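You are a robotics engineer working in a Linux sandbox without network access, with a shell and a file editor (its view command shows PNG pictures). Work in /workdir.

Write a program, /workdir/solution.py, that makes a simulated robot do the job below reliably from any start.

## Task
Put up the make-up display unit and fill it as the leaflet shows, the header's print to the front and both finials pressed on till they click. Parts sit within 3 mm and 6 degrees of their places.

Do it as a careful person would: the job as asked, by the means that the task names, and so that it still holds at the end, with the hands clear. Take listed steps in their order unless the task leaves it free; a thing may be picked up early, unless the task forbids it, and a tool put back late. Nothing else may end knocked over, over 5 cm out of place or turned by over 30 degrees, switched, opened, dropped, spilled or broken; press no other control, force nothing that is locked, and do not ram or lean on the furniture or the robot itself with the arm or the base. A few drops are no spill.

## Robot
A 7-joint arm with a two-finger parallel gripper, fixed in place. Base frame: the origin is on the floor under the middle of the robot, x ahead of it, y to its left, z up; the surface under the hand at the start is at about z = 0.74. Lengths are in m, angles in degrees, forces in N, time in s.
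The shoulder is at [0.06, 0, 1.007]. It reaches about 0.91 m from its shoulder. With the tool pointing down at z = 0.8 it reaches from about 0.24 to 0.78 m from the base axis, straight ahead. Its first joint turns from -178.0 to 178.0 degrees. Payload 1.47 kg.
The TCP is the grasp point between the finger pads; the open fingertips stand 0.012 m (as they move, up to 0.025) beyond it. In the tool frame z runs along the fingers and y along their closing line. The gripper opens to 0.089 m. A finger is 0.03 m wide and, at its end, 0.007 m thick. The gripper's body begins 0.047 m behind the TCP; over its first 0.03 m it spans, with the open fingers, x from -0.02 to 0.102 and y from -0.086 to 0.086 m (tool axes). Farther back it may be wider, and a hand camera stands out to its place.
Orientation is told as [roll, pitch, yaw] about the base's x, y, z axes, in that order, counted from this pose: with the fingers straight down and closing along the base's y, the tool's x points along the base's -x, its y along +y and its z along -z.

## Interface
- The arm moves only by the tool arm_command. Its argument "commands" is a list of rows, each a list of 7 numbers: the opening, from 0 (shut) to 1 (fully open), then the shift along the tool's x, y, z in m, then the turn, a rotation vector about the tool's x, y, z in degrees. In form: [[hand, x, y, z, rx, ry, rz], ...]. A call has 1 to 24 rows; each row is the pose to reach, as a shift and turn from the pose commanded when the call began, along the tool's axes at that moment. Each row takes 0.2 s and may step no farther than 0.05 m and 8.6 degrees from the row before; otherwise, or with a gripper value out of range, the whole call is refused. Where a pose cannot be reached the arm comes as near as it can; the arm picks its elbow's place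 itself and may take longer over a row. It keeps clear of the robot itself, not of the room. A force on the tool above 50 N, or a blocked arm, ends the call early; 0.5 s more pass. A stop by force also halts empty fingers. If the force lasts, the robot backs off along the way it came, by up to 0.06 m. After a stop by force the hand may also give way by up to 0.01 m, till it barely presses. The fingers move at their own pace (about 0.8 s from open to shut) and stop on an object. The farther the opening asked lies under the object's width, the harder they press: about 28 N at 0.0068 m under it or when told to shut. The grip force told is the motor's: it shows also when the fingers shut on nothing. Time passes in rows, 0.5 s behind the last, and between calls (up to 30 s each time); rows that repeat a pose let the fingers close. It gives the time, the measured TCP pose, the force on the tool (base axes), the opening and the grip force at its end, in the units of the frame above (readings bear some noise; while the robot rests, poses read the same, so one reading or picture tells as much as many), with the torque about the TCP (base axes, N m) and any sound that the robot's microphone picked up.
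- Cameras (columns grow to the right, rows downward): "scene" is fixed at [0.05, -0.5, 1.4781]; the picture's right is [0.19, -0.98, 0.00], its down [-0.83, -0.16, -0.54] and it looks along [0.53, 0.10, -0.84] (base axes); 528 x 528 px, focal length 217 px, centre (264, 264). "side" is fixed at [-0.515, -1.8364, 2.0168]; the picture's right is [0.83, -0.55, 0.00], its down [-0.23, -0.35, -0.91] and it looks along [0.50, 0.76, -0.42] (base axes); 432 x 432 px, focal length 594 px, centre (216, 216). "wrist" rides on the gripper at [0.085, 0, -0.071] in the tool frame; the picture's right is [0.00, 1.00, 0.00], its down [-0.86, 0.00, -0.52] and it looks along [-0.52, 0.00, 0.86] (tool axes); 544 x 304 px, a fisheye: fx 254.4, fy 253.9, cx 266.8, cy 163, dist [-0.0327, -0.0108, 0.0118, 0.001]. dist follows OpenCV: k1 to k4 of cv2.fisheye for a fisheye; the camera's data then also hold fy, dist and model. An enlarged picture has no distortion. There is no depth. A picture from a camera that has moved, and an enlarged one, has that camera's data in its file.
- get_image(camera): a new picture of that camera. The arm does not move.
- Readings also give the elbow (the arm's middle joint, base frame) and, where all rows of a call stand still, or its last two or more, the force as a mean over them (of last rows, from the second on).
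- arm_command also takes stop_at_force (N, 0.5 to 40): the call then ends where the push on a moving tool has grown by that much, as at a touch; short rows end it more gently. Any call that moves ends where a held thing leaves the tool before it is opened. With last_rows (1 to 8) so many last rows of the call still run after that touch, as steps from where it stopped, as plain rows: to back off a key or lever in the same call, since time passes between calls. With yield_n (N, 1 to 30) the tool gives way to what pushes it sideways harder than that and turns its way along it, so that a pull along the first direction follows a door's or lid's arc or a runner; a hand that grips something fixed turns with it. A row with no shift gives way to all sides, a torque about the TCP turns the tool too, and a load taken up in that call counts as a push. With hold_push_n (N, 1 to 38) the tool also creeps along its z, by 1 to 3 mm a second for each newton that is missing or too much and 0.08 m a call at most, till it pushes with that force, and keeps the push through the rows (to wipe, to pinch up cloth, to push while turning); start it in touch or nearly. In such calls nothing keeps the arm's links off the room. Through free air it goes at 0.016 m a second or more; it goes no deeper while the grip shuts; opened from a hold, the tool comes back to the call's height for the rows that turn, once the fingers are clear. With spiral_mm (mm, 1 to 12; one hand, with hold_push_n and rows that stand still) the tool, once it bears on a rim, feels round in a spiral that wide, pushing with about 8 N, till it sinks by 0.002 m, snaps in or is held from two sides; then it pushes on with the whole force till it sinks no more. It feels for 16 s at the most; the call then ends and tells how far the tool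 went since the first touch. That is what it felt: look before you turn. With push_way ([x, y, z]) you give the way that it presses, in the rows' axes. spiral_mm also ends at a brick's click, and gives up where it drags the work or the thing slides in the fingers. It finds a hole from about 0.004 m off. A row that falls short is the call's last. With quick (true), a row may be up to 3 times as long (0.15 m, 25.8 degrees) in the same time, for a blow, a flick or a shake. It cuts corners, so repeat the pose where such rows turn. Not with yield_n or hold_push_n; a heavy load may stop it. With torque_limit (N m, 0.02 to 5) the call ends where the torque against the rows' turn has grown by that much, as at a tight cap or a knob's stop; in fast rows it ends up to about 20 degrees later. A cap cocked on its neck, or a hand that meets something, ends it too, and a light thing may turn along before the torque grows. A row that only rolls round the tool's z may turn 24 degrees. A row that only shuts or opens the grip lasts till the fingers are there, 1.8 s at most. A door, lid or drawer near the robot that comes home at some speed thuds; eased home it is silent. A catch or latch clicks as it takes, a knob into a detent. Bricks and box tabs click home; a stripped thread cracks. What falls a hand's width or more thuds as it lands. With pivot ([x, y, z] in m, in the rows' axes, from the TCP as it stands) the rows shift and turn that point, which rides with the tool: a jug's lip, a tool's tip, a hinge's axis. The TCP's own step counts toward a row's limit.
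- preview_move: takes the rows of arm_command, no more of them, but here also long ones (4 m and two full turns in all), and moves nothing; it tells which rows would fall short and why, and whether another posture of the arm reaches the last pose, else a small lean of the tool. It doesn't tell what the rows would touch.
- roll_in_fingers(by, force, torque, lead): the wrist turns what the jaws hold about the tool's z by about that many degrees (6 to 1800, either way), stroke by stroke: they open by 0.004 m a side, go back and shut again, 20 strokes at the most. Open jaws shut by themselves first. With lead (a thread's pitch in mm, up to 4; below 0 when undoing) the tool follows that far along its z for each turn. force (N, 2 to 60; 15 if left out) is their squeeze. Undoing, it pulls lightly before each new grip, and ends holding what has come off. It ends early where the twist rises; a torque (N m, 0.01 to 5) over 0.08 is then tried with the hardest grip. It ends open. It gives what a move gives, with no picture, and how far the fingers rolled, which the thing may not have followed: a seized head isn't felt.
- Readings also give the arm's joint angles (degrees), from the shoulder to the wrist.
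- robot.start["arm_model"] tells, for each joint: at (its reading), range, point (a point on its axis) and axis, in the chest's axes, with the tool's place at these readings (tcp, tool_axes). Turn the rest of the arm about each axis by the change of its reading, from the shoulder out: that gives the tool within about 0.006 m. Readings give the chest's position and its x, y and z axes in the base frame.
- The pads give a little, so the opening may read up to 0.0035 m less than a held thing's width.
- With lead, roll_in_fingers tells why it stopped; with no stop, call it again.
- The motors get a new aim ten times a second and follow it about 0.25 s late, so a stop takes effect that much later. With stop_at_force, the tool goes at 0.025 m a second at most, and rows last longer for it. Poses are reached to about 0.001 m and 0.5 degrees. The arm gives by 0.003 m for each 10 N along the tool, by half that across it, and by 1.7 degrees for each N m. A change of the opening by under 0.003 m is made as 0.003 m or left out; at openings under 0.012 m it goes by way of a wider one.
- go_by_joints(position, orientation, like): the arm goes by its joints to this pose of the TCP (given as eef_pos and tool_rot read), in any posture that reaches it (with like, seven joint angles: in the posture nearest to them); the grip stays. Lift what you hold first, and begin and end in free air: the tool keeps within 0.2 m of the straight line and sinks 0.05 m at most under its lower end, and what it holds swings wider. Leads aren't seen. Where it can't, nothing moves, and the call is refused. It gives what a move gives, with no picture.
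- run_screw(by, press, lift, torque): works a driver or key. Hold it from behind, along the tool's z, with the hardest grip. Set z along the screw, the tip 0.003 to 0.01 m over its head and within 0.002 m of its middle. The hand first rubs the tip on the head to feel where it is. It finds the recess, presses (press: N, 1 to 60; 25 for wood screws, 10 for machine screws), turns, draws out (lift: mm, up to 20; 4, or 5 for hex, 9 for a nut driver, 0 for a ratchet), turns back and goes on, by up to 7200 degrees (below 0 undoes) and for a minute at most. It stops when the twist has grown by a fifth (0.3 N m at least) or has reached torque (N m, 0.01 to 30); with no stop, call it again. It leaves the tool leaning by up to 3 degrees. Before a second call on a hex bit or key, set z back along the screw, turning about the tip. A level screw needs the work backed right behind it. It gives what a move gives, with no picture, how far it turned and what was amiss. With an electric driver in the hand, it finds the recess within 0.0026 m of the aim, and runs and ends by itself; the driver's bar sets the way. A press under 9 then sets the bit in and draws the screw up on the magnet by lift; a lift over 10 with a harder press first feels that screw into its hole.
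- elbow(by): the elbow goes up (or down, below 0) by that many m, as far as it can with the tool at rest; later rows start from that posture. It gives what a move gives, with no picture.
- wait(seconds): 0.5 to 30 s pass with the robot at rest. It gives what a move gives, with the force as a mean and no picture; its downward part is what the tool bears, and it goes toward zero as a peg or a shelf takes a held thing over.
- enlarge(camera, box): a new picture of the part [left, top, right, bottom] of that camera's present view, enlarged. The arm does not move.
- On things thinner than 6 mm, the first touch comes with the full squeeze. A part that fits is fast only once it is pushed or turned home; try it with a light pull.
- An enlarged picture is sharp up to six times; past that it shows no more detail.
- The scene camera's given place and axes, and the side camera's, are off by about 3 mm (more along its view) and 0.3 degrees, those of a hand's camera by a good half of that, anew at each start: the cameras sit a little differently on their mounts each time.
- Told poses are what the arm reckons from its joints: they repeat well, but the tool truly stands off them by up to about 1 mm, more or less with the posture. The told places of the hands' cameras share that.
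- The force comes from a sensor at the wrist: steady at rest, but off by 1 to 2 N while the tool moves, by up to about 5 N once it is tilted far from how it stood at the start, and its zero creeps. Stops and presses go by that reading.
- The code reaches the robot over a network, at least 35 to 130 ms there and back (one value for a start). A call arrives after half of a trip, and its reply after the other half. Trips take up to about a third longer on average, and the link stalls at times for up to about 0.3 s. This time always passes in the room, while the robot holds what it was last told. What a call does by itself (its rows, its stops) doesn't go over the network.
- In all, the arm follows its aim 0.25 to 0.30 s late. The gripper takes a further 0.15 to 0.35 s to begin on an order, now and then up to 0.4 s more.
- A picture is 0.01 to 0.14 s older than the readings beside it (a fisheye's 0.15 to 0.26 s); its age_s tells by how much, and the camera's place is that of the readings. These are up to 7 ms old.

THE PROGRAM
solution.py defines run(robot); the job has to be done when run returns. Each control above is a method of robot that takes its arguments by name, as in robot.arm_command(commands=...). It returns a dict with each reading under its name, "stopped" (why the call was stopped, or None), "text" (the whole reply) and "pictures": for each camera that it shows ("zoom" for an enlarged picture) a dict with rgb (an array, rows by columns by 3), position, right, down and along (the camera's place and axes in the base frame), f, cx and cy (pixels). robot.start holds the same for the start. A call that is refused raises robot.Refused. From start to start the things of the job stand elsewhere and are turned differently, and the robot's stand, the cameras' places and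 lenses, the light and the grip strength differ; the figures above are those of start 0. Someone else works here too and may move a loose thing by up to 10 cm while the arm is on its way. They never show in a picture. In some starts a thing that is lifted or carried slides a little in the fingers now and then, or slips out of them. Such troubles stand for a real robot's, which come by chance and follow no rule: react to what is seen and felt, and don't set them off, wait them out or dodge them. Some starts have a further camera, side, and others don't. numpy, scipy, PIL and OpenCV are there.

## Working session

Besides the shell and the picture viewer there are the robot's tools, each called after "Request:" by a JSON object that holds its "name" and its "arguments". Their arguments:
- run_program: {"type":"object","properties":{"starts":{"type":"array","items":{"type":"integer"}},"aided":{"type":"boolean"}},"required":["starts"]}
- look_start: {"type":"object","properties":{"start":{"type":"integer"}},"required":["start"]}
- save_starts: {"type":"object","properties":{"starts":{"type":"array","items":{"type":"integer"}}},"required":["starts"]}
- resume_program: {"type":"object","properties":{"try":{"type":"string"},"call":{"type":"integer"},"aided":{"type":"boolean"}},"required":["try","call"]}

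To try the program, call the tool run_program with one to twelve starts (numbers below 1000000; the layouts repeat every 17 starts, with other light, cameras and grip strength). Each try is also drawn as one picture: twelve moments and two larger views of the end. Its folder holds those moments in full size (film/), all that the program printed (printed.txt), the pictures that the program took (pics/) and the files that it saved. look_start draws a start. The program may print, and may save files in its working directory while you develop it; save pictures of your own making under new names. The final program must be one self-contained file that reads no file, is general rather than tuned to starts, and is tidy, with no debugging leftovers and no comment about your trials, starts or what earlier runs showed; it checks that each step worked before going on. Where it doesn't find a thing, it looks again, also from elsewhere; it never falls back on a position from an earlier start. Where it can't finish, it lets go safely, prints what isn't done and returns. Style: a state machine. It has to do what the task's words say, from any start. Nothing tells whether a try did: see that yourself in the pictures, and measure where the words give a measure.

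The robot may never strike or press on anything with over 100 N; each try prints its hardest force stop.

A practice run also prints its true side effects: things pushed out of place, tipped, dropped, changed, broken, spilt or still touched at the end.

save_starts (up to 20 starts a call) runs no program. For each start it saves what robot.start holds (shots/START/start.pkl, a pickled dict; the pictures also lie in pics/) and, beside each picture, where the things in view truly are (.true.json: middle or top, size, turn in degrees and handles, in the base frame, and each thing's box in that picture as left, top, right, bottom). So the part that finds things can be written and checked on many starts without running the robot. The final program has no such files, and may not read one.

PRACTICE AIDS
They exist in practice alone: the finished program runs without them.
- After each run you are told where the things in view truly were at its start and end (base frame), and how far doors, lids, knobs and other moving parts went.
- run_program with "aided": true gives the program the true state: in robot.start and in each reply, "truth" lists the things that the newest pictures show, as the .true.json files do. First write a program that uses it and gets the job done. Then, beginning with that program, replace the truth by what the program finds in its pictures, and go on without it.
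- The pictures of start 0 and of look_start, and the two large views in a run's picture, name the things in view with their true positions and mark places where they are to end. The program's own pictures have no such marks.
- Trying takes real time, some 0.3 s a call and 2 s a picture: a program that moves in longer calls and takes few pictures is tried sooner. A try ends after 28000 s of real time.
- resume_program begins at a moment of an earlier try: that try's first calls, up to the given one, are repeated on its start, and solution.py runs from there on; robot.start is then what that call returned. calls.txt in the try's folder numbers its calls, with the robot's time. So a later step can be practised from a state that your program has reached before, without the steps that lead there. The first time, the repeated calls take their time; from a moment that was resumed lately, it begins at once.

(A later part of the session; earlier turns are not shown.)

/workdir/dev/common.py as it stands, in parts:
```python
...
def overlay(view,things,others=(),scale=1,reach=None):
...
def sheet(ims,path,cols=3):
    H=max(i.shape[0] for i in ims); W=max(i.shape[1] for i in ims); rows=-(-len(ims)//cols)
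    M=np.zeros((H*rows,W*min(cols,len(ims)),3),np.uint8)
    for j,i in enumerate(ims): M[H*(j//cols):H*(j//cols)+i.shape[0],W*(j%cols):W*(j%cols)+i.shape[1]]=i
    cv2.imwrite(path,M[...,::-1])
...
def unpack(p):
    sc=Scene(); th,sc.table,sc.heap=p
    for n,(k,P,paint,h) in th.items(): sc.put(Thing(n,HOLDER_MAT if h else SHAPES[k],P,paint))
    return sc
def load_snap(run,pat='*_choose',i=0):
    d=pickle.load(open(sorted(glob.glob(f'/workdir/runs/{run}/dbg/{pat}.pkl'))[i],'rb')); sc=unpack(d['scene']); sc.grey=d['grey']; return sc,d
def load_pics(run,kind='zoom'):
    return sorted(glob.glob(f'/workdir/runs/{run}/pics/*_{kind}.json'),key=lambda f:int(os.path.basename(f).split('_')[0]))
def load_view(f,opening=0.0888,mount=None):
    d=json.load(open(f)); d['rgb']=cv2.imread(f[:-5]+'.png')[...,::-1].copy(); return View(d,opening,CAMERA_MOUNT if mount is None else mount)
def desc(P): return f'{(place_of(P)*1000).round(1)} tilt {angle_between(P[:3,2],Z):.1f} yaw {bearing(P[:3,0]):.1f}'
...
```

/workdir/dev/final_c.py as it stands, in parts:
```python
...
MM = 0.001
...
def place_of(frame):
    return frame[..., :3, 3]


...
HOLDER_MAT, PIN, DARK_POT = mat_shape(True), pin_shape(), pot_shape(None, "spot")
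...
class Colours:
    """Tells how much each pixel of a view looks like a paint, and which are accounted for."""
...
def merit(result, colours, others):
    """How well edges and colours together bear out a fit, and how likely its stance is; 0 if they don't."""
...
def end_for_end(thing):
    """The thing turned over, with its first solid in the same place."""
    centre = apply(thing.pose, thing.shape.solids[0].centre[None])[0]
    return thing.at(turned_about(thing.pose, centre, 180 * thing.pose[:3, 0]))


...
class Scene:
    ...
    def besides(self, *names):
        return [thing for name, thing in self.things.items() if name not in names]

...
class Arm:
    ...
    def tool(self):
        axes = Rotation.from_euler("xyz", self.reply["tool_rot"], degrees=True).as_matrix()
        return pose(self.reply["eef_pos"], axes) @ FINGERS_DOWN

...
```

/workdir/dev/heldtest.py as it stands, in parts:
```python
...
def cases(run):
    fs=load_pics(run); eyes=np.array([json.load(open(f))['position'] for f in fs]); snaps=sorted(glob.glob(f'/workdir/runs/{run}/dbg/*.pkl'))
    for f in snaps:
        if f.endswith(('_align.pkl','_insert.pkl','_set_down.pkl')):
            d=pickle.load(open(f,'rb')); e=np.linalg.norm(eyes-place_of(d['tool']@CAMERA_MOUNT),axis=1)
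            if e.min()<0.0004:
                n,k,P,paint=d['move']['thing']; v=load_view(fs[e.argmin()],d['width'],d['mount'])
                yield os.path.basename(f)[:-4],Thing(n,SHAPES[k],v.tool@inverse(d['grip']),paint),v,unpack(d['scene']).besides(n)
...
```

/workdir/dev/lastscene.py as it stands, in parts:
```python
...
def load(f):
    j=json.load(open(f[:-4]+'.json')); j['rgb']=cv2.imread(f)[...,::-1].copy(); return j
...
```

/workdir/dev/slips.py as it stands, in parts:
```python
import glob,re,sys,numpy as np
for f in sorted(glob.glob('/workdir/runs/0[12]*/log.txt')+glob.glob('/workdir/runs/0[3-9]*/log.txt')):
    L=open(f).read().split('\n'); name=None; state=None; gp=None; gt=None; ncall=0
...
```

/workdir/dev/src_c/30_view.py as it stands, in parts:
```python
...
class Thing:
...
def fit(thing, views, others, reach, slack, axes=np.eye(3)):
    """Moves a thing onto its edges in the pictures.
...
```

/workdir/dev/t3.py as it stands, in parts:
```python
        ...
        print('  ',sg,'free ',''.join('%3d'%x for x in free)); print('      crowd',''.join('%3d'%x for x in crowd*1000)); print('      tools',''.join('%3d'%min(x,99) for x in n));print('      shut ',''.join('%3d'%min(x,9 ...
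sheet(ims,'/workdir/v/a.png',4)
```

View /workdir/runs/061_start510011/dbg/0294_right_post.jpg

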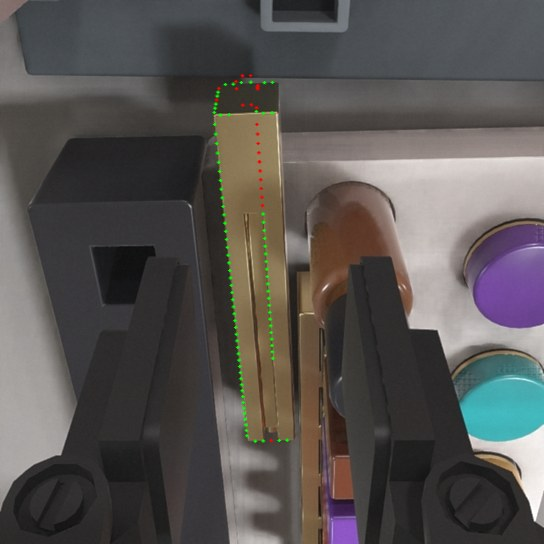

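```bash
cd /workdir; cat dev/common.py; cat dev/rep266.py; ls runs/061_start510011/pics | head -8; cat dev/callpics.py; sed -n 1,400p src/45_scene.py
```

```text
import pickle,glob,os,sys,time,json
_g=globals()
for f in sorted(glob.glob('/workdir/src/*.py')): exec(compile(open(f).read(),f,'exec'),_g)
np.set_printoptions(precision=4,suppress=True,linewidth=200)
def overlay(view,things,others=(),scale=1,reach=None):
    im=cv2.resize(view.rgb,None,fx=scale,fy=scale,interpolation=cv2.INTER_CUBIC).copy()
    for t in things:
        idx=visible_outline(view,t,[o for o in list(things)+list(others) if o is not t])
        if not len(idx): continue
        m=match_edges(view,t,idx,reach or 0.001)
        for p,w,s,o,px in zip(view.project(m.points),m.weight,m.strength,m.offsets,m.pixel):
            good=s>0.3 and abs(o)<max(0.0006,px)
            cv2.circle(im,tuple(int(round(x*16)) for x in (p+0.5)*scale-0.5),int(12*max(1,scale*0.7)),(0,255,0) if good else (255,0,0),-1,cv2.LINE_AA,4)
    return im
def sheet(ims,path,cols=3):
    H=max(i.shape[0] for i in ims); W=max(i.shape[1] for i in ims); rows=-(-len(ims)//cols)
    M=np.zeros((H*rows,W*min(cols,len(ims)),3),np.uint8)
    for j,i in enumerate(ims): M[H*(j//cols):H*(j//cols)+i.shape[0],W*(j%cols):W*(j%cols)+i.shape[1]]=i
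    cv2.imwrite(path,M[...,::-1])
def load_survey(s,kinds='z',mount=None):
    f=sorted(glob.glob(f'/workdir/runs/00[78]_start{s}/out.pkl'))[-1]
    o=pickle.load(open(f,'rb'))[0]
    tr={}
    for c in o.values():
        for t in c['truth'] or []: tr[(t['name'],tuple(t['centre']))]=t
    return [View(o[f'{k}{j}'],0.0888,CAMERA_MOUNT if mount is None else mount) for k in kinds for j in range(8)],list(tr.values())
def truth_things(tr):
    out=[]
    for t in tr:
        n=t['name']; kind={'tester unit base':'base','lipstick rail':'rail','grooved post':'post'}.get(n,n.split()[-1]); paint=n.split()[0] if kind in('lipstick','pot','bottle') else None
        sh=SHAPES[kind]; th=Thing(n,sh,pose(t['centre'])@turn([0,0,t['yaw']])@pose([0,0,-sh.height/2]),paint); th.t=t; out.append(th)
    return out
def load_run_survey(run,n=1):
    d=pickle.load(open(f'/workdir/runs/{run}/dbg/survey{n}.pk','rb')); return [View(p,0.0888,d['mount']) for p in d['pics']],d
def unpack(p):
    sc=Scene(); th,sc.table,sc.heap=p
    for n,(k,P,paint,h) in th.items(): sc.put(Thing(n,HOLDER_MAT if h else SHAPES[k],P,paint))
    return sc
def load_snap(run,pat='*_choose',i=0):
    d=pickle.load(open(sorted(glob.glob(f'/workdir/runs/{run}/dbg/{pat}.pkl'))[i],'rb')); sc=unpack(d['scene']); sc.grey=d['grey']; return sc,d
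def load_pics(run,kind='zoom'):
    return sorted(glob.glob(f'/workdir/runs/{run}/pics/*_{kind}.json'),key=lambda f:int(os.path.basename(f).split('_')[0]))
def load_view(f,opening=0.0888,mount=None):
    d=json.load(open(f)); d['rgb']=cv2.imread(f[:-5]+'.png')[...,::-1].copy(); return View(d,opening,CAMERA_MOUNT if mount is None else mount)
def desc(P): return f'{(place_of(P)*1000).round(1)} tilt {angle_between(P[:3,2],Z):.1f} yaw {bearing(P[:3,0]):.1f}'
def mdesc(m): d=inverse(CAMERA_MOUNT)@m; return f'{(place_of(d)*1000).round(2)} {turn_of(d).round(2)}'
import re
TRUTH={}
for l in open('/workdir/truth_all.txt'): pass
def first_base(run):
    return unpack(pickle.load(open(f'/workdir/runs/{run}/dbg/survey1.pk','rb'))['scene']).things['base']
def layout_truth(s):
    out=[];on=False
    for l in open('/workdir/truth_all.txt'):
        if l.startswith('=='): on=int(l.split()[1])==s%17; continue
        m=on and re.match(r'\s+(.*?) (\[.*?\]) (\[.*?\]) (\S+) (\S+)',l)
        if m: out.append(dict(name=m[1],centre=eval(m[2]),yaw=float(m[4]),tilt=float(m[5])))
    return out
def load_sv(s):
    d=pickle.load(open(f'/workdir/sv/{s}.pk','rb')); sc=Scene()
    if d['base'] is not None: sc.put(Thing('base',SHAPES['base'],d['base']))
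    return [View(p,0.0888,d['mount']) for p in d['pics']],sc
def pack(sc): return ({n:(t.kind,t.pose,t.paint,t.shape is HOLDER_MAT) for n,t in sc.things.items()},sc.table,sc.heap)
def sv_scene(s): return unpack(pickle.load(open(f'/workdir/sv/scene{s}.pkl','rb')))
def run(robot):
    job=Job(robot); arm=job.arm
    def show(tag):
        r=arm.reply
        print(tag, r['t'], r['eef_pos'], r['tool_rot'], r['wrist_force'], r['joint angles'], r['elbow'], r['stopped'], r.get('stops so far'), r.get('heard'))
    show('start')
    start=arm.tool
    cv2.imwrite('side266.png', robot.get_image(camera='side')['pictures']['side']['rgb'][...,::-1])
    cv2.imwrite('scene266.png', robot.get_image(camera='scene')['pictures']['scene']['rgb'][...,::-1])
    arm.reply=robot.wait(seconds=2); show('wait')
    inward=-heading(bearing(place_of(start)-SHOULDER))
    for d in (2,4,7,10):
        arm.rows([shifted(start,inward*d*MM)]*3); show(f'in {d}')
    arm.rows([start]*3); show('back')
1000_wrist.json
1000_wrist.png
1001_zoom.json
1001_zoom.png
1003_zoom.json
1003_zoom.png
1010_wrist.json
1010_wrist.png
"""callpics.py RUN: maps picture calls to their files"""
import sys,glob,os,json,numpy as np
def table(run):
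    r='/workdir/runs/'+run
    calls=[(int(l.split()[0]),float(l.split()[1]),l.split()[3]) for l in open(r+'/calls.txt') if l.split()[3] in('get_image','enlarge')]
    fs=sorted([f for f in glob.glob(r+'/pics/*.png') if not os.path.basename(f).startswith('000_')],key=lambda f:int(os.path.basename(f).split('_')[0]))
    return calls,fs
if __name__=='__main__':
    c,f=table(sys.argv[1]); print(len(c),len(f)); print(f[:5]); print(json.load(open(f[-1][:-4]+'.json')))


# ------------------------------------------------------------- the whole scene

FIXTURES = [("base", "base"), ("leaflet", "leaflet"), ("first mat", "mat"), ("second mat", "mat")]
FIXTURE_KINDS = ["base", "leaflet", "mat"]
PART_KINDS = ["header", "rail", "post", "pot", "bottle", "lipstick", "finial"]  # in the order of the search
DULL_PAINTS = ("beige", "brown")  # looked for last, when what resembles them is accounted for
HEAP_CELL, HEAP_SLOPE = 0.005, 1.6
HEAP_DOUBTS = (0, 0.012, 0.025, 0.04)  # how far the hand may go into the cloth's outline if it has to
LEVELS = TABLE_Z + np.array([0, MAT_TOP, 13, 21, 46, 148]) * MM  # the table, the mats and the seats' floors
NEAR = (2, 2, 2, 3, 3, 3)  # slack of a thing that should be where it was
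SETTLED = (3, 3, 0.5, 0.2, 0.2, 3)  # of one that stands firm
FLAT = (2, 2, 0.05, 0.03, 0.03, 3)  # and of one that can only slide


def inventory():
    things = ([Thing(name, SHAPES[kind], np.eye(4)) for name, kind in FIXTURES]
              + [Thing(seat.name, SHAPES[seat.kind], np.eye(4), seat.paint) for seat in SEATS])
    return sorted(things, key=lambda t: ((FIXTURE_KINDS + PART_KINDS).index(t.kind), t.paint in DULL_PAINTS))


def equal_turns(shape, step=15):
    """The turns about its own z that leave a shape as it is."""
    return turn(np.arange(0, 360, 360 / shape.symmetry if shape.symmetry else step)[:, None] * Z)


def turned_like(shape, frame, model):
    """The pose that equals frame for this shape and is turned most like the model."""
    if not shape.symmetry:
        return pose(place_of(frame), (turn(swing(model[:3, 2], frame[:3, 2])) @ model)[:3, :3])
    frames = frame @ equal_turns(shape)
    return frames[(frames[:, :3, 0] @ model[:3, 0]).argmax()]


def levelled(frame):
    """A pose that is nearly upright, put upright and, if it is near one, on a level that things stand on."""
    off = min(LEVELS - frame[2, 3], key=abs)
    return shifted(turned_about(frame, place_of(frame), swing(frame[:3, 2], Z)), off * (abs(off) < 2.5 * MM) * Z)


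def paint_seen(thing, colours, others):
    """What share of the thing's visible main colour the pictures bear out, and how much of it is in view."""
    points, normals, paints = thing.shape.skin
    main = paints == thing.shape.solids[0].paint
    points, normals = apply(thing.pose, points[main]), normals[main] @ thing.pose[:3, :3].T
    agree = seen = 0.0
    for c in colours:
        sight = unit(c.view.eye - points)
        pixels = c.view.project(points)
        areas = np.maximum(dot(sight, normals), 0) * c.view.inside(pixels)
        if areas.any():
            areas *= ~c.view.hidden(points + sight * 2 * MM, others) * (1 - c.view.sample(c.like("glare"), pixels))
            agree += areas @ c.view.sample(c.like(thing.paint or thing.shape.solids[0].paint), pixels)
            seen += areas.sum()
    return agree / max(seen, 1e-6), seen


def print_contrast(header, views):
    """How much the brightness varies over the face of the header that should bear the print."""
    grid = np.stack(np.meshgrid(spread(80, 2), -2, 62 + spread(28, 2)), -1).reshape(-1, 3) * MM
    points, spreads = apply(header.pose, grid), []
    for view in views:
        pixels = view.project(points)
        shown = view.inside(pixels) & ~view.hidden(points, [])
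        if shown.mean() > 0.5 and unit(header.middle - view.eye) @ header.pose[:3, 1] > 0.2:
            shades = view.sample(view.shade, pixels[shown]).mean(-1)
            spreads.append(np.median(shades) - np.percentile(shades, 4))
    return min(spreads, default=None)


class Scene:
    """What is known of the table and the things on it."""

    def __init__(self):
        self.things, self.table, self.grey = {}, None, None
        self.heap = np.zeros((0, 3))
        self.rng = np.random.default_rng(0)

    def put(self, thing):
        self.things[thing.name] = thing

    def besides(self, *names):
        return [thing for name, thing in self.things.items() if name not in names]

    def with_heap_lower(self, by):
        """The cloth is lower than its outline lets it seem."""
        scene = copy(self)
        scene.heap = self.heap - by * Z
        return scene

    def doubted(self, things):
        """The scene and, if the cloth is near one of the things, the same with the cloth lower and lower."""
        near = any((np.linalg.norm(self.heap - thing.middle, axis=1) < 0.2).any() for thing in things)
        return map(self.with_heap_lower, HEAP_DOUBTS if near else HEAP_DOUBTS[:1])

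    def without(self, *things):
        scene = copy(self)
        scene.things = {name: thing for name, thing in self.things.items() if thing not in things}
        return scene

    def missing(self):
        return [thing for thing in inventory() if thing.name not in self.things]

    def level(self, points):
        """The height of the table, the mat or the base under the points."""
        heights = np.zeros(points.shape[:-1])
        for thing in (t for t in self.things.values() if t.kind in ("mat", "base")):
            own = apply(inverse(thing.pose), points.reshape(-1, 3)).reshape(points.shape)
            for solid in (s for s in thing.shape.solids if s.paint):
                over = (np.abs(own - solid.centre) < solid.half)[..., :2].all(-1)
                heights = np.maximum(heights, over * (solid.centre + solid.half)[2])
        return TABLE_Z + heights

    # ---- seats

    def carriers(self, seat):
        """The things that a seat is in; none while they aren't in place themselves."""
        if seat.carrier == "base":
            return [self.things["base"]]
        names = {"rail": ["rail"], "posts": ["left post", "right post"],
                 "post": [seat.name.replace("finial", "post")]}[seat.carrier]
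        carriers = [self.occupant(s) for s in SEATS if s.name in names]
        return carriers if all(carriers) else []

    def seat_pose(self, seat):
        """Where a part stands when it is home."""
        frames = [turned_like(c.shape, c.pose, self.things["base"].pose) for c in self.carriers(seat)]
        if not frames:
            return None
        mouths = [apply(frame, seat.mouth[None])[0] for frame in frames]
        across = mouths[-1] - mouths[0] if len(frames) > 1 else frames[0][:3, 0]
        return pose(np.mean(mouths, axis=0) - seat.depth * Z) @ turn(bearing(across) * Z)

    def occupant(self, seat):
        """The part that sits in a seat, if it is the right one."""
        goal = self.seat_pose(seat)
        for thing in self.things.values() if goal is not None else ():
            if (thing.kind, thing.paint) == (seat.kind, seat.paint):
                distance, angle = apart(turned_like(thing.shape, thing.pose, goal), goal)
                if distance < 7 * MM and angle < 8 and thing.pose[2, 3] - goal[2, 3] < 4 * MM:
                    return thing
        return None

    # ---- recognition

    def _colours(self, views):
        self.grey = table_grey(views)
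        colours = [Colours(view, self.grey) for view in views]
        self.table = table_extent(colours)
        for c in colours:
            c.keep_to(self.table)
        return colours

    def find_base(self, views):
        colours = self._colours(views)
        result = search(inventory()[0], colours, self)
        if result:
            self.put(result.thing)
        return self.things.get("base")

    def recognise(self, views):
        """Brings everything up to date with these pictures of the whole table."""
        colours, old = self._colours(views), self.things
        seated = [self.occupant(seat) for seat in SEATS if "base" in old]
        for view in close_ones(colours):
            register(view, self.besides("leaflet"))
        self.things = {}
        for stage in (FIXTURE_KINDS, PART_KINDS):
            for thing in (t for t in old.values() if t.kind in stage):
                others = [t for t in old.values() if t is not thing]
                result = self._confirm(thing, colours, others)
                if result and thing not in seated and result.weakest < SURE_FIT:
                    result = reconsider(result, colours, others, self)
                unseen = thing in seated and paint_seen(thing, colours, others)[1] < 0.5
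                if unseen or (result and np.abs(result.thing.corners - thing.corners).max() < 2.5 * MM):
                    self._keep(thing, colours)
                elif result:
                    self._accept(result.thing, colours)
            for look in (self._look_at_likely_places, self._search):
                for thing in self.missing():
                    result = thing.kind in stage and look(thing, colours)
                    if result:
                        self._accept(result.thing, colours)
            self._register(close_ones(colours), old)
        self._find_holders()
        self._find_heap(colours)

    def _look_at_likely_places(self, thing, colours):
        results = [self._confirm(thing.at(frame), colours, self.besides(), SURE_FIT)
                   for frame in self._likely_poses(thing)]
        return max(filter(None, results), key=edge_merit, default=None)

    def _search(self, thing, colours):
        return search(thing, colours, self) or thing.kind == "pot" and search_upturned(thing, colours, self)

    def _register(self, views, old):
        """The arm's pose is a little off in each picture; this makes them agree on the things found."""
        for _ in range(2):
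            for view in views:
                register(view, self.besides("leaflet"))
            for thing in self.besides("leaflet"):
                if thing is not old.get(thing.name):
                    self.put(fit(thing, views, self.besides(thing.name), 0.002, FLAT).thing)

    def _confirm(self, thing, colours, others, share=GOOD_FIT):
        """The fit of a thing that is about where it is thought to be, or None."""
        slack, share = (NEAR, share) if may_tumble(thing.shape) else (SETTLED, 0.75 * share)
        result = fit(thing, close_ones(colours), others, 0.004, slack)
        painted = thing.kind in ("header", "leaflet") or paint_seen(result.thing, colours, others)[0] > 0.15
        return result if painted and convincing(result, share) and not overlaps(result.thing, others) else None

    def _accept(self, thing, colours):
        views = close_ones(colours)
        if thing.kind == "post" and thing.tilt > 10:
            thing = by_its_pin(thing, views, self.besides(thing.name))
        thing = self.settled(thing, views)
        if thing.kind == "header":
            other_way = thing.at(thing.pose @ turn(180 * Z))
            front, back = print_contrast(thing, views), print_contrast(other_way, views)
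            if (0.1 if back is None else back) > (0.1 if front is None else front):
                thing = other_way
        self._keep(thing, colours)

    def _keep(self, thing, colours):
        self.put(thing)
        for c in colours:
            c.cover(thing)

    def settled(self, thing, views):
        """A thing that stands or lies about flat on the ground is put flat on it."""
        if thing.kind == "leaflet":
            return thing
        doubt = (2.5 if may_tumble(thing.shape) else 8) * MM
        for flat in flat_poses(thing, 10, self):
            if np.abs(thing.at(flat).corners - thing.corners)[:, 2].max() < doubt:
                return fit(thing.at(flat), views, self.besides(thing.name), 0.002, FLAT).thing
        return thing.at(shifted(thing.pose, max(TABLE_Z - lowest(thing.shape, thing.pose), 0) * Z))

    def _holder_poses(self, kind):
        """For each mat and way round: where it would hold a post or the header."""
        places = {"post": POST_HOLDERS, "header": [HEADER_STAND]}.get(kind, [])
        return [(mat.at(frame), frame @ pose(np.array([*place, MAT_TOP]) * MM))
                for mat in self.things.values() if mat.kind == "mat"
                for frame in mat.pose @ equal_turns(mat.shape) for place in places]

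    def _likely_poses(self, thing):
        seated = [self.seat_pose(seat) for seat in SEATS
                  if (seat.kind, seat.paint) == (thing.kind, thing.paint) and "base" in self.things]
        return [frame for _, frame in self._holder_poses(thing.kind)] + [f for f in seated if f is not None]

    def _find_holders(self):
        for thing in self.besides():
            for mat, frame in self._holder_poses(thing.kind):
                if apart(frame, thing.pose)[0] < 0.01:
                    self.put(Thing(mat.name, HOLDER_MAT, mat.pose))

    def _find_heap(self, colours):
        """The top of the space that the cloth may fill: no view shows anything else through it."""
        masks = []
        for c in colours:
            cloth = cv2.morphologyEx(c.like("cloth") * c.free, cv2.MORPH_CLOSE, c.window(0.04))
            masks.append(np.maximum(cloth, 1 - c.free))
        axes = [np.arange(low, high, HEAP_CELL) for low, high in AREA.T + [[0, 0.15], [0, 0]]]
        ground = np.stack([*np.meshgrid(*axes), np.full((len(axes[1]), len(axes[0])), TABLE_Z + HEAP_CELL)], -1)
        share, seen = paint_share(ground, "cloth", colours)
        patches, _ = ndimage.label(ndimage.binary_opening((share > 0.5) & (seen > 0.5), iterations=2))
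        large = (np.bincount(patches.ravel()) * HEAP_CELL ** 2 > 0.005)[patches] & (patches > 0)
        under = ndimage.binary_dilation(ndimage.binary_fill_holes(large), iterations=2)
        self.heap = np.zeros((0, 3))
        if under.any():
            heights = np.arange(0, 0.13, HEAP_CELL)
            points = ground[under][:, None] + heights[:, None] * Z
            against = sum(c.view.sample(mask, c.view.project(points)) < 0.15 for c, mask in zip(colours, masks))
            filled, inside = np.logical_and.accumulate(against < 2, axis=1), under.copy()
            inside[under] = filled[:, 0]
            depth = ndimage.distance_transform_edt(inside)[under] * HEAP_CELL
            self.heap = points[filled & (heights < HEAP_SLOPE * depth[:, None] + 0.01)]


def calibrate(base, views, mount):
    """The base and the camera's true place on the hand, from pictures taken with the hand turned about its axis.

    The base is fitted to each picture by itself; the answer is what makes these fits agree.
    """
    start = mount
    prior = 1 / np.r_[0.05, 0.05, 0.3 * MM, np.radians([0.2, 0.2, 20]), [2 * MM] * 3, np.radians([0.2] * 3)] ** 2
    for reaches in ((0.003, 0.006, 0.012), (0.002, 0.005), (0.0015,)):
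        drift = inverse(start) @ mount
        drift = np.r_[0, 0, base.pose[2, 3] - TABLE_Z, np.radians(swing(Z, base.pose[:3, 2])),
                      place_of(drift), np.radians(turn_of(drift))]
        left, right = np.diag(prior), -prior * drift
        for view in views:
            view.mount_at(mount)
            own = max((fit(base, [view], [], reach, (10, 10, 2, 0.3, 0.3, 5)) for reach in reaches), key=edge_merit)
            if not convincing(own, SURE_FIT):
                continue
            match = match_edges(view, own.thing, visible_outline(view, own.thing, []), MM)
            gaps = match.points - apply(base.pose @ inverse(own.thing.pose), match.points)
            rows, _ = edge_equations(match, base.middle, MM / 2)
            camera_rows, weights = edge_equations(match, view.eye, MM / 2)
            rows = np.hstack([rows, -camera_rows @ np.kron(np.eye(2), view.camera[:3, :3])])
            left += 4 * rows.T @ (rows * weights[:, None])
            right += 4 * rows.T @ (weights * (match.offsets + dot(match.normals, gaps)))
        step = np.linalg.solve(left, right)
        base = base.at(nudged(base.pose, step[:6], base.middle))
        mount = mount @ nudged(np.eye(4), step[6:], np.zeros(3))
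    return base, mount
```

```bash
cd /workdir; cat > dev/pin1.py <<'EOF'
exec(open('/workdir/dev/common.py').read())
run='061_start510011'
fs=load_pics(run)
def pic_near(tool,mount):
    eye=place_of(tool@mount); out=[]
    for f in fs:
        d=json.load(open(f)); out.append((np.linalg.norm(np.array(d['position'])-eye),f))
    return sorted(out)[:3]
for before,afterp in (('0289_approach','0294_choose'),('0294_approach','0298_grasp'),('0351_approach','0354_grasp')):
    sc,d=load_snap(run,before); sc2,d2=load_snap(run,afterp)
    near=pic_near(d2['tool'],d2['mount']); print(near)
    v=load_view(near[0][1],d2['width'],d2['mount'])
    post=sc.things['right post']; others=sc.besides('right post')
    print('old',desc(post.pose))
    for t in (post,sc2.things['right post']):
      for e in (t,end_for_end(t)):
        r=fit(e,[v],others,0.002,(2,)*6); p=fit(Thing('pin',PIN,r.thing.pose),[v],others+[r.thing],MM,(0.3,)*6)
        print('  ',desc(r.thing.pose),f'{r.share:.2f}/{r.weakest:.2f}/{r.amount:.0f} merit {merit(r,[Colours(v,sc.grey)],others):.2f} pin {p.share:.2f}/{p.amount:.1f}')
EOF
python3 dev/pin1.py; cat src/30_view.py | sed -n 95,261p
```

```text
[(np.float64(0.00015349061044196761), '/workdir/runs/061_start510011/pics/789_zoom.json'), (np.float64(0.046540552989123796), '/workdir/runs/061_start510011/pics/756_zoom.json'), (np.float64(0.04723745636320915), '/workdir/runs/061_start510011/pics/736_zoom.json')]
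old [ 516.3 -230.5  775.7] tilt 90.3 yaw 140.1
   [ 515.8 -230.5  775. ] tilt 89.9 yaw -173.8 0.32/0.28/105 merit 0.00 pin 0.00/0.0
   [514.9 -95.4 775. ] tilt 90.0 yaw 176.8 0.27/0.24/137 merit 0.00 pin 0.25/11.1
   [516.7 -95.4 775.3] tilt 90.0 yaw -177.6 0.67/0.62/101 merit 5.18 pin 0.33/11.4
   [ 524.4 -230.4  775.7] tilt 90.2 yaw 165.4 0.88/0.85/74 merit 6.27 pin 0.00/0.0
[(np.float64(0.0001900613858042474), '/workdir/runs/061_start510011/pics/793_zoom.json'), (np.float64(0.01096083986252333), '/workdir/runs/061_start510011/pics/850_zoom.json'), (np.float64(0.03829409169579438), '/workdir/runs/061_start510011/pics/811_zoom.json')]
old [516.6 -95.5 775.3] tilt 89.9 yaw 176.1
   [514.7 -96.6 774.8] tilt 90.0 yaw -178.7 0.82/0.77/100 merit 7.71 pin 0.49/5.0
   [ 522.7 -231.9  775.3] tilt 90.4 yaw 156.7 0.89/0.88/88 merit 8.34 pin 0.00/0.0
   [514.7 -97.1 775.1] tilt 90.1 yaw -170.5 0.85/0.81/100 merit 8.15 pin 0.44/5.0
   [ 522.7 -231.9  775.2] tilt 90.2 yaw 174.8 0.91/0.91/88 merit 8.62 pin 0.00/0.0
[(np.float64(0.00041952905904872584), '/workdir/runs/061_start510011/pics/850_zoom.json'), (np.float64(0.010574439152390407), '/workdir/runs/061_start510011/pics/793_zoom.json'), (np.float64(0.029216357080986823), '/workdir/runs/061_start510011/pics/811_zoom.json')]
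old [514.4 -96.3 776. ] tilt 90.2 yaw 13.5
   [514.7 -96.7 775.1] tilt 89.7 yaw -13.3 0.89/0.82/84 merit 7.89 pin 0.26/6.0
   [ 522.6 -231.5  776. ] tilt 90.4 yaw -15.1 0.91/0.90/76 merit 8.05 pin 0.00/0.0
   [514.7 -96.7 774.9] tilt 89.6 yaw -32.0 0.86/0.81/100 merit 8.30 pin 0.29/6.0
   [ 522.5 -231.5  776.1] tilt 90.6 yaw -32.3 0.91/0.90/76 merit 8.05 pin 0.00/0.0
        if self.fisheye is not None:
            ok &= np.linalg.norm(pixels - self.centre, axis=-1) < self.focal[0]
        return ok

    def shows(self, points, radius):
        """Whether a ball around each point may reach into the picture."""
        size = 1.5 * self.focal[0] * radius / np.linalg.norm(points - self.eye, axis=-1)
        half = np.array(self.rgb.shape[1::-1]) / 2
        return (np.abs(self.project(points) - half) < half + size[..., None]).all(-1)

    def hidden(self, points, things, grow=0.0):
        """Which points the hand or one of the things hides."""
        out = np.zeros(len(points), bool)
        if not len(points):
            return out
        way = unit(points - self.eye)
        for shape, frame, margin in [(self.hand, self.tool, 1.5 * MM)] + [
                (t.shape, t.pose, grow) for t in things]:
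            to = apply(frame, shape.middle[None])[0] - self.eye
            near = ~out & (dot(to, to) - np.maximum(way @ to, 0) ** 2 < (shape.radius + 0.003) ** 2)
            if near.any():
                back = inverse(frame)
                out[near] = shape.blocks(apply(back, self.eye[None])[0], apply(back, points[near]), margin)
        return out

    def sample(self, image, pixels):
        flat = pixels.reshape(-1, 2).astype(np.float32)
        rows = -(-len(flat) // 1024)
        grid = np.resize(flat, (rows, 1024, 2))
        values = cv2.remap(image, grid, None, cv2.INTER_LINEAR, borderMode=cv2.BORDER_REPLICATE)
        return values.reshape(rows * 1024, -1)[:len(flat)].reshape(pixels.shape[:-1] + image.shape[2:])


class Thing:
    def __init__(self, name, shape, frame, paint=None):
        self.name, self.shape, self.pose, self.paint = name, shape, frame, paint

    def at(self, frame):
        return Thing(self.name, self.shape, frame, self.paint)

    @property
    def middle(self):
        return apply(self.pose, self.shape.middle[None])[0]

    @property
    def kind(self):
        return self.shape.kind

    @property
    def corners(self):
        return apply(self.pose, self.shape.corners)

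    @property
    def tilt(self):
        return float(angle_between(self.pose[:3, 2], Z))


# -------------------------------------------------------------- edge fitting

Match = namedtuple("Match", "index points normals offsets strength weight pixel")
# The share of a thing's visible edges that was found, the same in the worst direction, and their amount.
Fit = namedtuple("Fit", "thing share weakest amount")


def visible_outline(view, thing, others):
    """Indices of the thing's outline points that this view shows."""
    points, _, weight = thing.shape.outline(apply(inverse(thing.pose), view.eye[None])[0])
    world = apply(thing.pose, points)
    index = np.flatnonzero((weight > 0) & view.inside(view.project(world)))
    lifted = world[index] + unit(view.eye - world[index]) * 2.5 * MM
    keep = ~view.hidden(lifted, others)
    back = inverse(thing.pose)
    keep &= ~thing.shape.blocks(apply(back, view.eye[None])[0], apply(back, lifted),
                                -0.3 * MM - 0.3 * thing.shape.bevels[:, None, None])
    return index[keep]


def match_edges(view, thing, index, reach):
    """Looks across each outline point for the picture's edge, up to reach away.

    Each match says that the point has to move by its offset along its normal.
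    """
    points, tangents, weight = thing.shape.outline(apply(inverse(thing.pose), view.eye[None])[0])
    points, tangents = apply(thing.pose, points[index]), tangents[index] @ thing.pose[:3, :3].T
    normals = unit(np.cross(tangents, points - view.eye))
    here = view.project(points)
    along = view.project(points + tangents * MM) - here
    across = unit(along)[:, ::-1] * [1, -1]
    gain = dot(view.project(points + normals * MM) - here, across) / MM
    across, gain = across * np.sign(gain)[:, None], np.maximum(np.abs(gain), 1.0)
    stride = np.maximum(reach * gain / 10, 0.5)
    steps = np.arange(-12, 13)
    slide = np.array([-1, 0, 1]) * min(thing.shape.step / 3, 1.5 * MM) / MM
    pixels = (here[:, None, None] + (stride[:, None] * steps)[..., None, None] * across[:, None, None]
              + slide[:, None] * along[:, None, None])
    profile = view.sample(view.shade, pixels).mean(2)
    change = np.linalg.norm(profile[:, 2:] - profile[:, :-2], axis=-1) / np.minimum(stride, 1.5)[:, None]
    before, middle, after = change[:, :-2], change[:, 1:-1], change[:, 2:]
    away = steps[2:-2] * stride[:, None] / np.maximum(reach * gain, 1.5)[:, None]
    merit = (middle >= before) * (middle >= after) * middle / (middle + 0.3) * np.exp(-1.2 * away ** 2)
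    best = merit.argmax(1)
    rows = np.arange(len(best))
    a, b, c = before[rows, best], middle[rows, best], after[rows, best]
    shift = steps[2:-2][best] + np.clip(0.5 * (a - c) / np.minimum(a - 2 * b + c, -1e-6), -0.5, 0.5)
    strength = (merit[rows, best] > 0) * b ** 2 / (b ** 2 + 0.09 ** 2)
    return Match(index, points, normals, shift * stride / gain, strength, weight[index], 1 / gain)


def match_weights(match, scale):
    scale = np.maximum(scale, 0.7 * match.pixel)
    return (match.weight * match.strength / (1 + (match.offsets / scale) ** 2) ** 2
            / ((0.3 * MM) ** 2 + (0.6 * match.pixel) ** 2))


def nudged(frame, step, about):
    """The pose after a shift step[:3] and a turn step[3:] (radians) about a point."""
    return shifted(turned_about(frame, about, np.degrees(step[3:])), step[:3])


def edge_equations(match, about, scale):
    """Rows and weights of the least-squares step for a shift and a turn."""
    rows = np.hstack([match.normals, np.cross(match.points - about, match.normals)])
    return rows, match_weights(match, scale) * min(1.0, 30 / max(match.weight.sum(), 1))


def fit(thing, views, others, reach, slack, axes=np.eye(3)):
    """Moves a thing onto its edges in the pictures.

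    slack holds how far its present pose may be off, along (mm) and about
    (degrees) the given axes.
    """
    start = thing
    frame = np.kron(np.eye(2), axes)
    prior = frame @ np.diag(1 / np.r_[np.multiply(slack[:3], MM), np.radians(slack[3:])] ** 2) @ frame.T
    reaches = [r for r in reach * 0.7 ** np.arange(8) if r > MM] + [MM, MM]
    for count, reach in enumerate(reaches):
        if count % 3 == 0:
            shown = [(view, visible_outline(view, thing, others)) for view in views]
        matches = [match_edges(view, thing, index, reach) for view, index in shown if len(index) > 3]
        if not matches:
            return Fit(start, 0.0, 0.0, 0.0)
        drift = np.r_[thing.middle - start.middle, np.radians(turn_of(thing.pose @ inverse(start.pose)))]
        left, right = prior.copy(), -prior @ drift
        for match in matches:
            rows, weights = edge_equations(match, thing.middle, reach / 2)
            left += rows.T @ (rows * weights[:, None])
            right += rows.T @ (weights * match.offsets)
        thing = thing.at(nudged(thing.pose, np.linalg.solve(left, right), thing.middle))
    _, _, normals, offsets, strength, weight, pixel = (np.concatenate(column) for column in zip(*matches))
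    found = weight * strength / (1 + (offsets / np.maximum(0.5 * MM, 0.6 * pixel)) ** 4)
    share = found.sum() / (weight.sum() + 3)
    borne, shown = ((normals.T * w) @ normals + 3 * part * np.eye(3) for w, part in ((found, share), (weight, 1)))
    return Fit(thing, share, np.linalg.eigvals(np.linalg.solve(shown, borne)).real.min(), weight.sum())


def register(view, things):
    """Moves the camera from its told place to where the picture shows it to be among the things."""
    prior = 1 / np.r_[[MM] * 3, np.radians([0.15] * 3)] ** 2
    shown = [(t, visible_outline(view, t, [other for other in things if other is not t])) for t in things]
    for reach in 0.004 * 0.7 ** np.arange(5):
        drift = np.r_[view.eye - place_of(view.told), np.radians(turn_of(view.camera @ inverse(view.told)))]
        left, right = np.diag(prior), -prior * drift
        for match in (match_edges(view, thing, index, reach) for thing, index in shown if len(index) > 3):
            rows, weights = edge_equations(match, view.eye, reach / 2)
            left += rows.T @ (rows * weights[:, None])
            right -= rows.T @ (weights * match.offsets)
        view.camera = nudged(view.camera, np.linalg.solve(left, right), view.eye)
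```

```bash
cd /workdir; cat > dev/pin2.py <<'EOF'
exec(open('/workdir/dev/common.py').read())
import itertools
ims=[];n=0
def feats(post,views,others):
    out=[]
    for e in (post,end_for_end(post)):
        r=fit(e,views,others,0.002,(2,)*6); p=fit(Thing('pin',PIN,r.thing.pose),views,others+[r.thing],MM,(0.3,)*6)
        out.append((r,p))
    return out
cases=[]
for rd in sorted(glob.glob('/workdir/runs/0[3-9]*')):
    run=os.path.basename(rd)
    snaps=sorted(glob.glob(rd+'/dbg/*.pkl'),key=lambda f:(int(os.path.basename(f)[:4]),os.path.getmtime(f)))
    if not snaps: continue
    fs=None
    for f in snaps:
        if not f.endswith(('_grasp.pkl','_drag.pkl')): continue
        d=pickle.load(open(f,'rb'))
        if not d['move'] or d['move']['thing'][1]!='post': continue
        try: sc=unpack(d['scene'])
        except Exception as e: continue
        post=sc.things[d['move']['thing'][0]]
        if post.tilt<10: continue
        if fs is None: fs=[(f2,np.array(json.load(open(f2))['position'])) for f2 in load_pics(run)]
        if not fs: continue
        eye=place_of(d['tool']@d['mount']); dist,pf=min((np.linalg.norm(p-eye),f2) for f2,p in fs)
        if dist>0.008: continue
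        v=load_view(pf,d['width'],d['mount']); cases.append((run,os.path.basename(f),post,[v],sc.besides(post.name)))
    for sv in sorted(glob.glob(rd+'/dbg/survey*.pk')):
        k=int(os.path.basename(sv)[6:-3]); nx=rd+f'/dbg/survey{k+1}.pk'
for run,f,post,views,others in cases:
    o=feats(post,views,others)
    print(n,run,f,' | '.join(f'{r.share:.2f}/{r.amount:.0f} pin {p.share:.2f}/{p.amount:.1f}' for r,p in o))
    im=cv2.resize(overlay(views[0],[o[0][0].thing],others),(400,400)); cv2.putText(im,str(n),(5,25),0,0.9,(255,255,0),2); ims.append(im); n+=1
sheet(ims,'/workdir/v/a.png',4)
EOF
python3 dev/pin2.py
```

```text
0 061_start510011 0298_grasp.pkl 0.85/100 pin 0.44/5.0 | 0.91/88 pin 0.00/0.0
1 061_start510011 0354_grasp.pkl 0.86/100 pin 0.29/6.0 | 0.91/76 pin 0.00/0.0
2 061_start510011 0405_grasp.pkl 0.87/152 pin 0.29/4.0 | 0.86/120 pin 0.00/0.0
```

View /workdir/v/a.png

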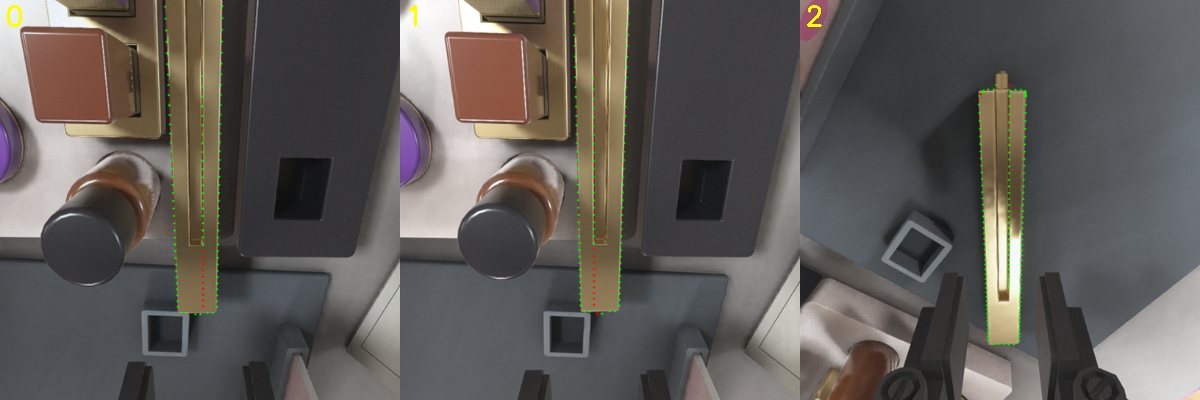

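```bash
cd /workdir; cat src/20_shapes.py; du -sh runs; df -h . | tail -1; ls runs | tr '\n' ' '
```

```text
# -------------------------------------------------------------------- shapes

Solid = namedtuple("Solid", "centre half round bevel paint")
Skin = namedtuple("Skin", "points normals paints")
OWN = "own"  # stands for the paint that tells one thing of a kind from the others


def corners(solid):
    flat = heading(np.arange(0, 360, 30))[:, :2] if solid.round else [[1, 1], [1, -1], [-1, -1], [-1, 1]]
    return solid.centre + solid.half * np.vstack([np.c_[flat, np.full(len(flat), z)] for z in (-1, 1)])


class Shape:
    """Solids and edges of a thing, given in mm. Its origin is mid-foot, z is up."""

    def __init__(self, kind, step, symmetry):
        self.kind, self.step = kind, step * MM
        self.symmetry = symmetry  # equal turns about z; 0 for a round thing
        self.solids, self.tubes, self._edges = [], [], []

    def _edge(self, points, tangents, first, second, bevel, weight):
        """Edge points with the normals of the two faces that meet there."""
        self._edges.append(np.hstack([
            np.broadcast_to(a, (len(points), np.shape(a)[-1]))
            for a in (points, tangents, first, second, [bevel * MM], [weight])]))

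    def line(self, middle, tangent, half, first, second, bevel=0.0, weight=1.0):
        points = np.multiply(middle, MM) + spread(half * MM, self.step)[:, None] * tangent
        self._edge(points, tangent, first, second, bevel, weight)

    def ring(self, centre, radius, first, second, bevel=0.0, weight=1.0):
        """A level circle; the faces' normals are given as (outward, upward)."""
        out = heading(spread(180, np.degrees(self.step / (abs(radius) * MM))))
        self._edge((np.array(centre) + radius * out) * MM, np.cross(Z, out),
                   unit(first[0] * out + first[1] * Z), unit(second[0] * out + second[1] * Z),
                   bevel, weight)

    def frame(self, centre, size, first, second, bevel=0.0, weight=1.0, corner=1.5):
        """A level rectangle; the faces' normals are given as (outward, upward)."""
        for i, along in ((0, Y), (1, X)):
            for out in (np.eye(3)[i], -np.eye(3)[i]):
                self.line(np.array(centre) + out * size[i] / 2, along, size[1 - i] / 2 - corner,
                          unit(first[0] * out + first[1] * Z), unit(second[0] * out + second[1] * Z),
                          bevel, weight)

    def solid(self, size, span, paint=None, at=(0, 0), bevel=0.0, round=False):
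        self.solids.append(Solid(np.array([*at, np.mean(span)]) * MM,
                                 np.array([*size, span[1] - span[0]]) * MM / 2,
                                 round, bevel * MM, paint))

    def box(self, size, span, paint, at=(0, 0), bevel=0.5, corner=None, top=1.0, foot=0.5):
        corner = bevel if corner is None else corner
        self.solid(size, span, paint, at, corner)
        for sx in (-1, 1):
            for sy in (-1, 1):
                self.line([at[0] + sx * size[0] / 2, at[1] + sy * size[1] / 2, np.mean(span)], Z,
                          (span[1] - span[0]) / 2 - bevel - 0.5, sx * X, sy * Y, corner)
        for z, up, weight in ((span[1], 1, top), (span[0], -1, foot)):
            if weight:
                self.frame([*at, z], size, (1, 0), (0, up), bevel, weight, corner + 1)

    def cylinder(self, diameter, span, paint, bevel=0.5, top=1.0, foot=0.5):
        self.solid((diameter, diameter), span, paint, bevel=bevel, round=True)
        half = (span[1] - span[0]) / 2 - bevel
        self.tubes.append((diameter / 2 * MM, np.mean(span) * MM + spread(half * MM, self.step)))
        for z, up, weight in ((span[1], 1, top), (span[0], -1, foot)):
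            if weight:
                self.ring([0, 0, z], diameter / 2, (1, 0), (0, up), bevel, weight)

    def done(self):
        self.edges = np.vstack(self._edges) if self._edges else np.zeros((0, 14))
        self.centres = np.array([s.centre for s in self.solids])
        self.halves = np.array([s.half for s in self.solids])
        self.rounds = np.array([s.round for s in self.solids])
        self.bevels = np.array([s.bevel for s in self.solids])
        low, high = (self.centres - self.halves).min(0), (self.centres + self.halves).max(0)
        self.middle, self.radius = (low + high) / 2, np.linalg.norm(high - low) / 2
        self.height = high[2]
        self.corners = np.vstack([corners(s) for s in self.solids])
        self.skin = self._skin() if self._edges else None
        return self

    def _skin(self):
        """Patches of the surface: their middles, normals and paints.

        The normals' lengths go with the areas, so that a view sums them to about 1.
        """
        rng, parts = np.random.default_rng(0), []
        step = max(self.radius / 10, 5.5 * MM)
        for s in self.solids:
            ticks = [spread(h, step) for h in s.half]
            for i in (2,) if s.round else range(3):
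                for sign in (-1, 1):
                    grid = np.stack(np.meshgrid(*ticks[:i], sign * s.half[i], *ticks[i + 1:]), -1).reshape(-1, 3)
                    grid += rng.uniform(-1, 1, grid.shape) * s.half / [len(t) for t in ticks] * (np.arange(3) != i)
                    area = 4 * np.prod(s.half) / s.half[i] / len(grid)
                    grid = grid[np.hypot(*grid.T[:2]) < s.half[0]] if s.round else grid
                    parts.append((s.centre + grid, np.tile(sign * area * np.eye(3)[i], (len(grid), 1)), s.paint))
            for z in ticks[2] if s.round else ():
                out = heading(spread(180, 36) + rng.uniform(0, 36))
                area = 4 * np.pi * s.half[0] * s.half[2] / len(out) / len(ticks[2])
                parts.append((s.centre + s.half[0] * out + z * Z, area * out, s.paint))
        points, normals = (np.vstack([p[i] for p in parts]) for i in (0, 1))
        paints = np.array([p[2] or "" for p in parts for _ in p[0]])
        bare = self.distance(points + unit(normals) * 0.3 * MM) > 0
        return Skin(points[bare], 4 * normals[bare] / np.linalg.norm(normals[bare], axis=1).sum(), paints[bare])

    def outline(self, eye):
        """Edge points as seen from eye (own axes): points, tangents, weights."""
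        points, tangents, first, second = np.split(self.edges[:, :12], 4, axis=1)
        bevel, weight = self.edges[:, 12:13], self.edges[:, 13]
        sight = unit(eye - points)
        facing = np.stack([dot(first, sight), dot(second, sight)])
        crease = facing.min(0) > 0
        diagonal = unit(first + second)
        across = unit(np.cross(tangents, sight))
        across *= np.sign(dot(across, diagonal))[:, None]
        points = points + bevel * (np.where(crease[:, None], diagonal, across) - first - second)
        sharpness = 1 - dot(first, second)
        weight = weight * (facing.max(0) > 0.08)
        faint = (facing.min(0) > 0.15) * sharpness / (2 + 2 * bevel[:, 0] / MM)
        weight *= np.where(crease & (sharpness > 0.01), faint, 1)
        parts = [(points, tangents, weight)]
        for radius, heights in self.tubes:
            off = np.hypot(*eye[:2])
            for side in (-1, 1):
                out = heading(bearing(eye) + side * np.degrees(np.arccos(radius / max(off, radius))))
                parts.append((radius * out + heights[:, None] * Z, np.tile(Z, (len(heights), 1)),
                              np.full(len(heights), float(off > 0.15 * abs(eye[2])))))
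        return [np.concatenate(column) for column in zip(*parts)]

    def first_hit(self, start, way, grow=0.0):
        """At what multiple of its way each ray (own axes) meets the shape; inf if it doesn't."""
        start, way = np.broadcast_arrays(start - self.centres[:, None], way + 1e-9)
        half = self.halves[:, None] + grow
        a, b = (-half - start) / way, (half - start) / way
        enter, leave = np.minimum(a, b), np.maximum(a, b)
        if self.rounds.any():
            k = self.rounds
            start, way = start[k][..., :2], way[k][..., :2]
            mid = -dot(start, way) / dot(way, way)
            nearest = start + mid[..., None] * way
            room = (half[k][..., 0] ** 2 - dot(nearest, nearest)) / dot(way, way)
            reach = np.where(room > 0, np.sqrt(np.abs(room)), -1.0)
            enter[k, :, :2], leave[k, :, :2] = (mid - reach)[..., None], (mid + reach)[..., None]
        enter, leave = enter.max(-1), leave.min(-1)
        return np.where((enter < leave) & (leave > 0), enter, np.inf).min(0)

    def blocks(self, eye, points, grow):
        """Which points (own axes) this shape hides from the eye."""
        return self.first_hit(eye, points - eye, grow) < 1

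    def distance(self, points):
        """Distance of points (own axes) from the shape; below 0 inside it."""
        best = np.full(points.shape[:-1], np.inf, points.dtype)
        for s in self.solids:
            d = np.abs(points - s.centre.astype(points.dtype))
            if s.round:
                d = np.stack([np.hypot(d[..., 0], d[..., 1]), d[..., 2]], -1)
            d -= (s.half[1:] if s.round else s.half).astype(points.dtype)
            outside = np.maximum(d, 0)
            best = np.minimum(best, np.sqrt(dot(outside, outside)) + np.minimum(d.max(-1), 0))
        return best
17G	runs
/dev/vda        252G   19G   63G  23% /
002_start0 003_start0 004_start0 005_start4 005_start5 005_start8 006_start0 007_start0 007_start1 007_start2 007_start3 007_start4 007_start5 007_start6 007_start7 007_start8 008_start10 008_start11 008_start12 008_start13 008_start14 008_start15 008_start16 008_start9 009_start0 009_start1 009_start2 009_start3 009_start4 009_start5 009_start6 009_start7 009_start8 010_start0 011_start0 012_start0 013_start0 014_start0 015_start0 016_start0 017_start0 018_start0 019_start1 019_start2 019_start3 019_start4 019_start5 019_start6 020_start10 020_start3 020_start4 020_start7 020_start8 020_start9 021_start11 021_start12 021_start13 021_start14 021_start15 021_start16 021_start17 021_start18 021_start19 021_start21 021_start22 021_start23 022_start11 022_start12 022_start14 022_start15 022_start19 022_start21 022_start23 023_start17 023_start27 023_start29 023_start31 023_start32 023_start36 023_start40 024_start40 025_start40 026_start17 027_start27 028_start27 029_start41 029_start42 029_start43 029_start44 029_start45 029_start46 029_start47 030_start102 030_start103 030_start104 030_start105 030_start106 030_start107 030_start108 031_start109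 031_start110 031_start111 031_start112 031_start113 031_start114 032_start114 033_start114 034_start211 034_start212 034_start213 034_start214 034_start215 034_start216 034_start217 035_start218 035_start219 035_start220 035_start221 035_start222 035_start223 035_start224 036_start225 036_start226 036_start227 036_start5001 036_start6123 036_start7345 036_start8567 037_start5001 038_start5001 039_start216 040_start5001 041_start5001 042_start306 042_start309 042_start310 042_start312 042_start318 043_start1020 043_start1021 043_start1022 043_start1023 043_start1024 043_start1025 044_start1026 044_start1027 044_start1028 044_start1029 044_start1030 044_start1031 045_start1032 045_start1033 045_start1034 045_start1035 045_start1036 046_start1033 047_start1033 048_start1033 049_start1033 050_start1033 051_start1033 052_start1033 053_start1033 054_start1033 055_start1033 056_start1033 057_start20411 057_start31577 057_start42803 057_start53919 057_start64250 057_start75386 057_start86492 058_start170003 058_start170004 058_start170005 058_start170008 058_start170013 058_start170016 058_start86492 059_start340000 059_start340001 059_start340002 059_start340006 059_start340007 059_start340009 060_start510010 060_start510011 060_start510012 060_start510014 060_start510015 061_start510011 
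```

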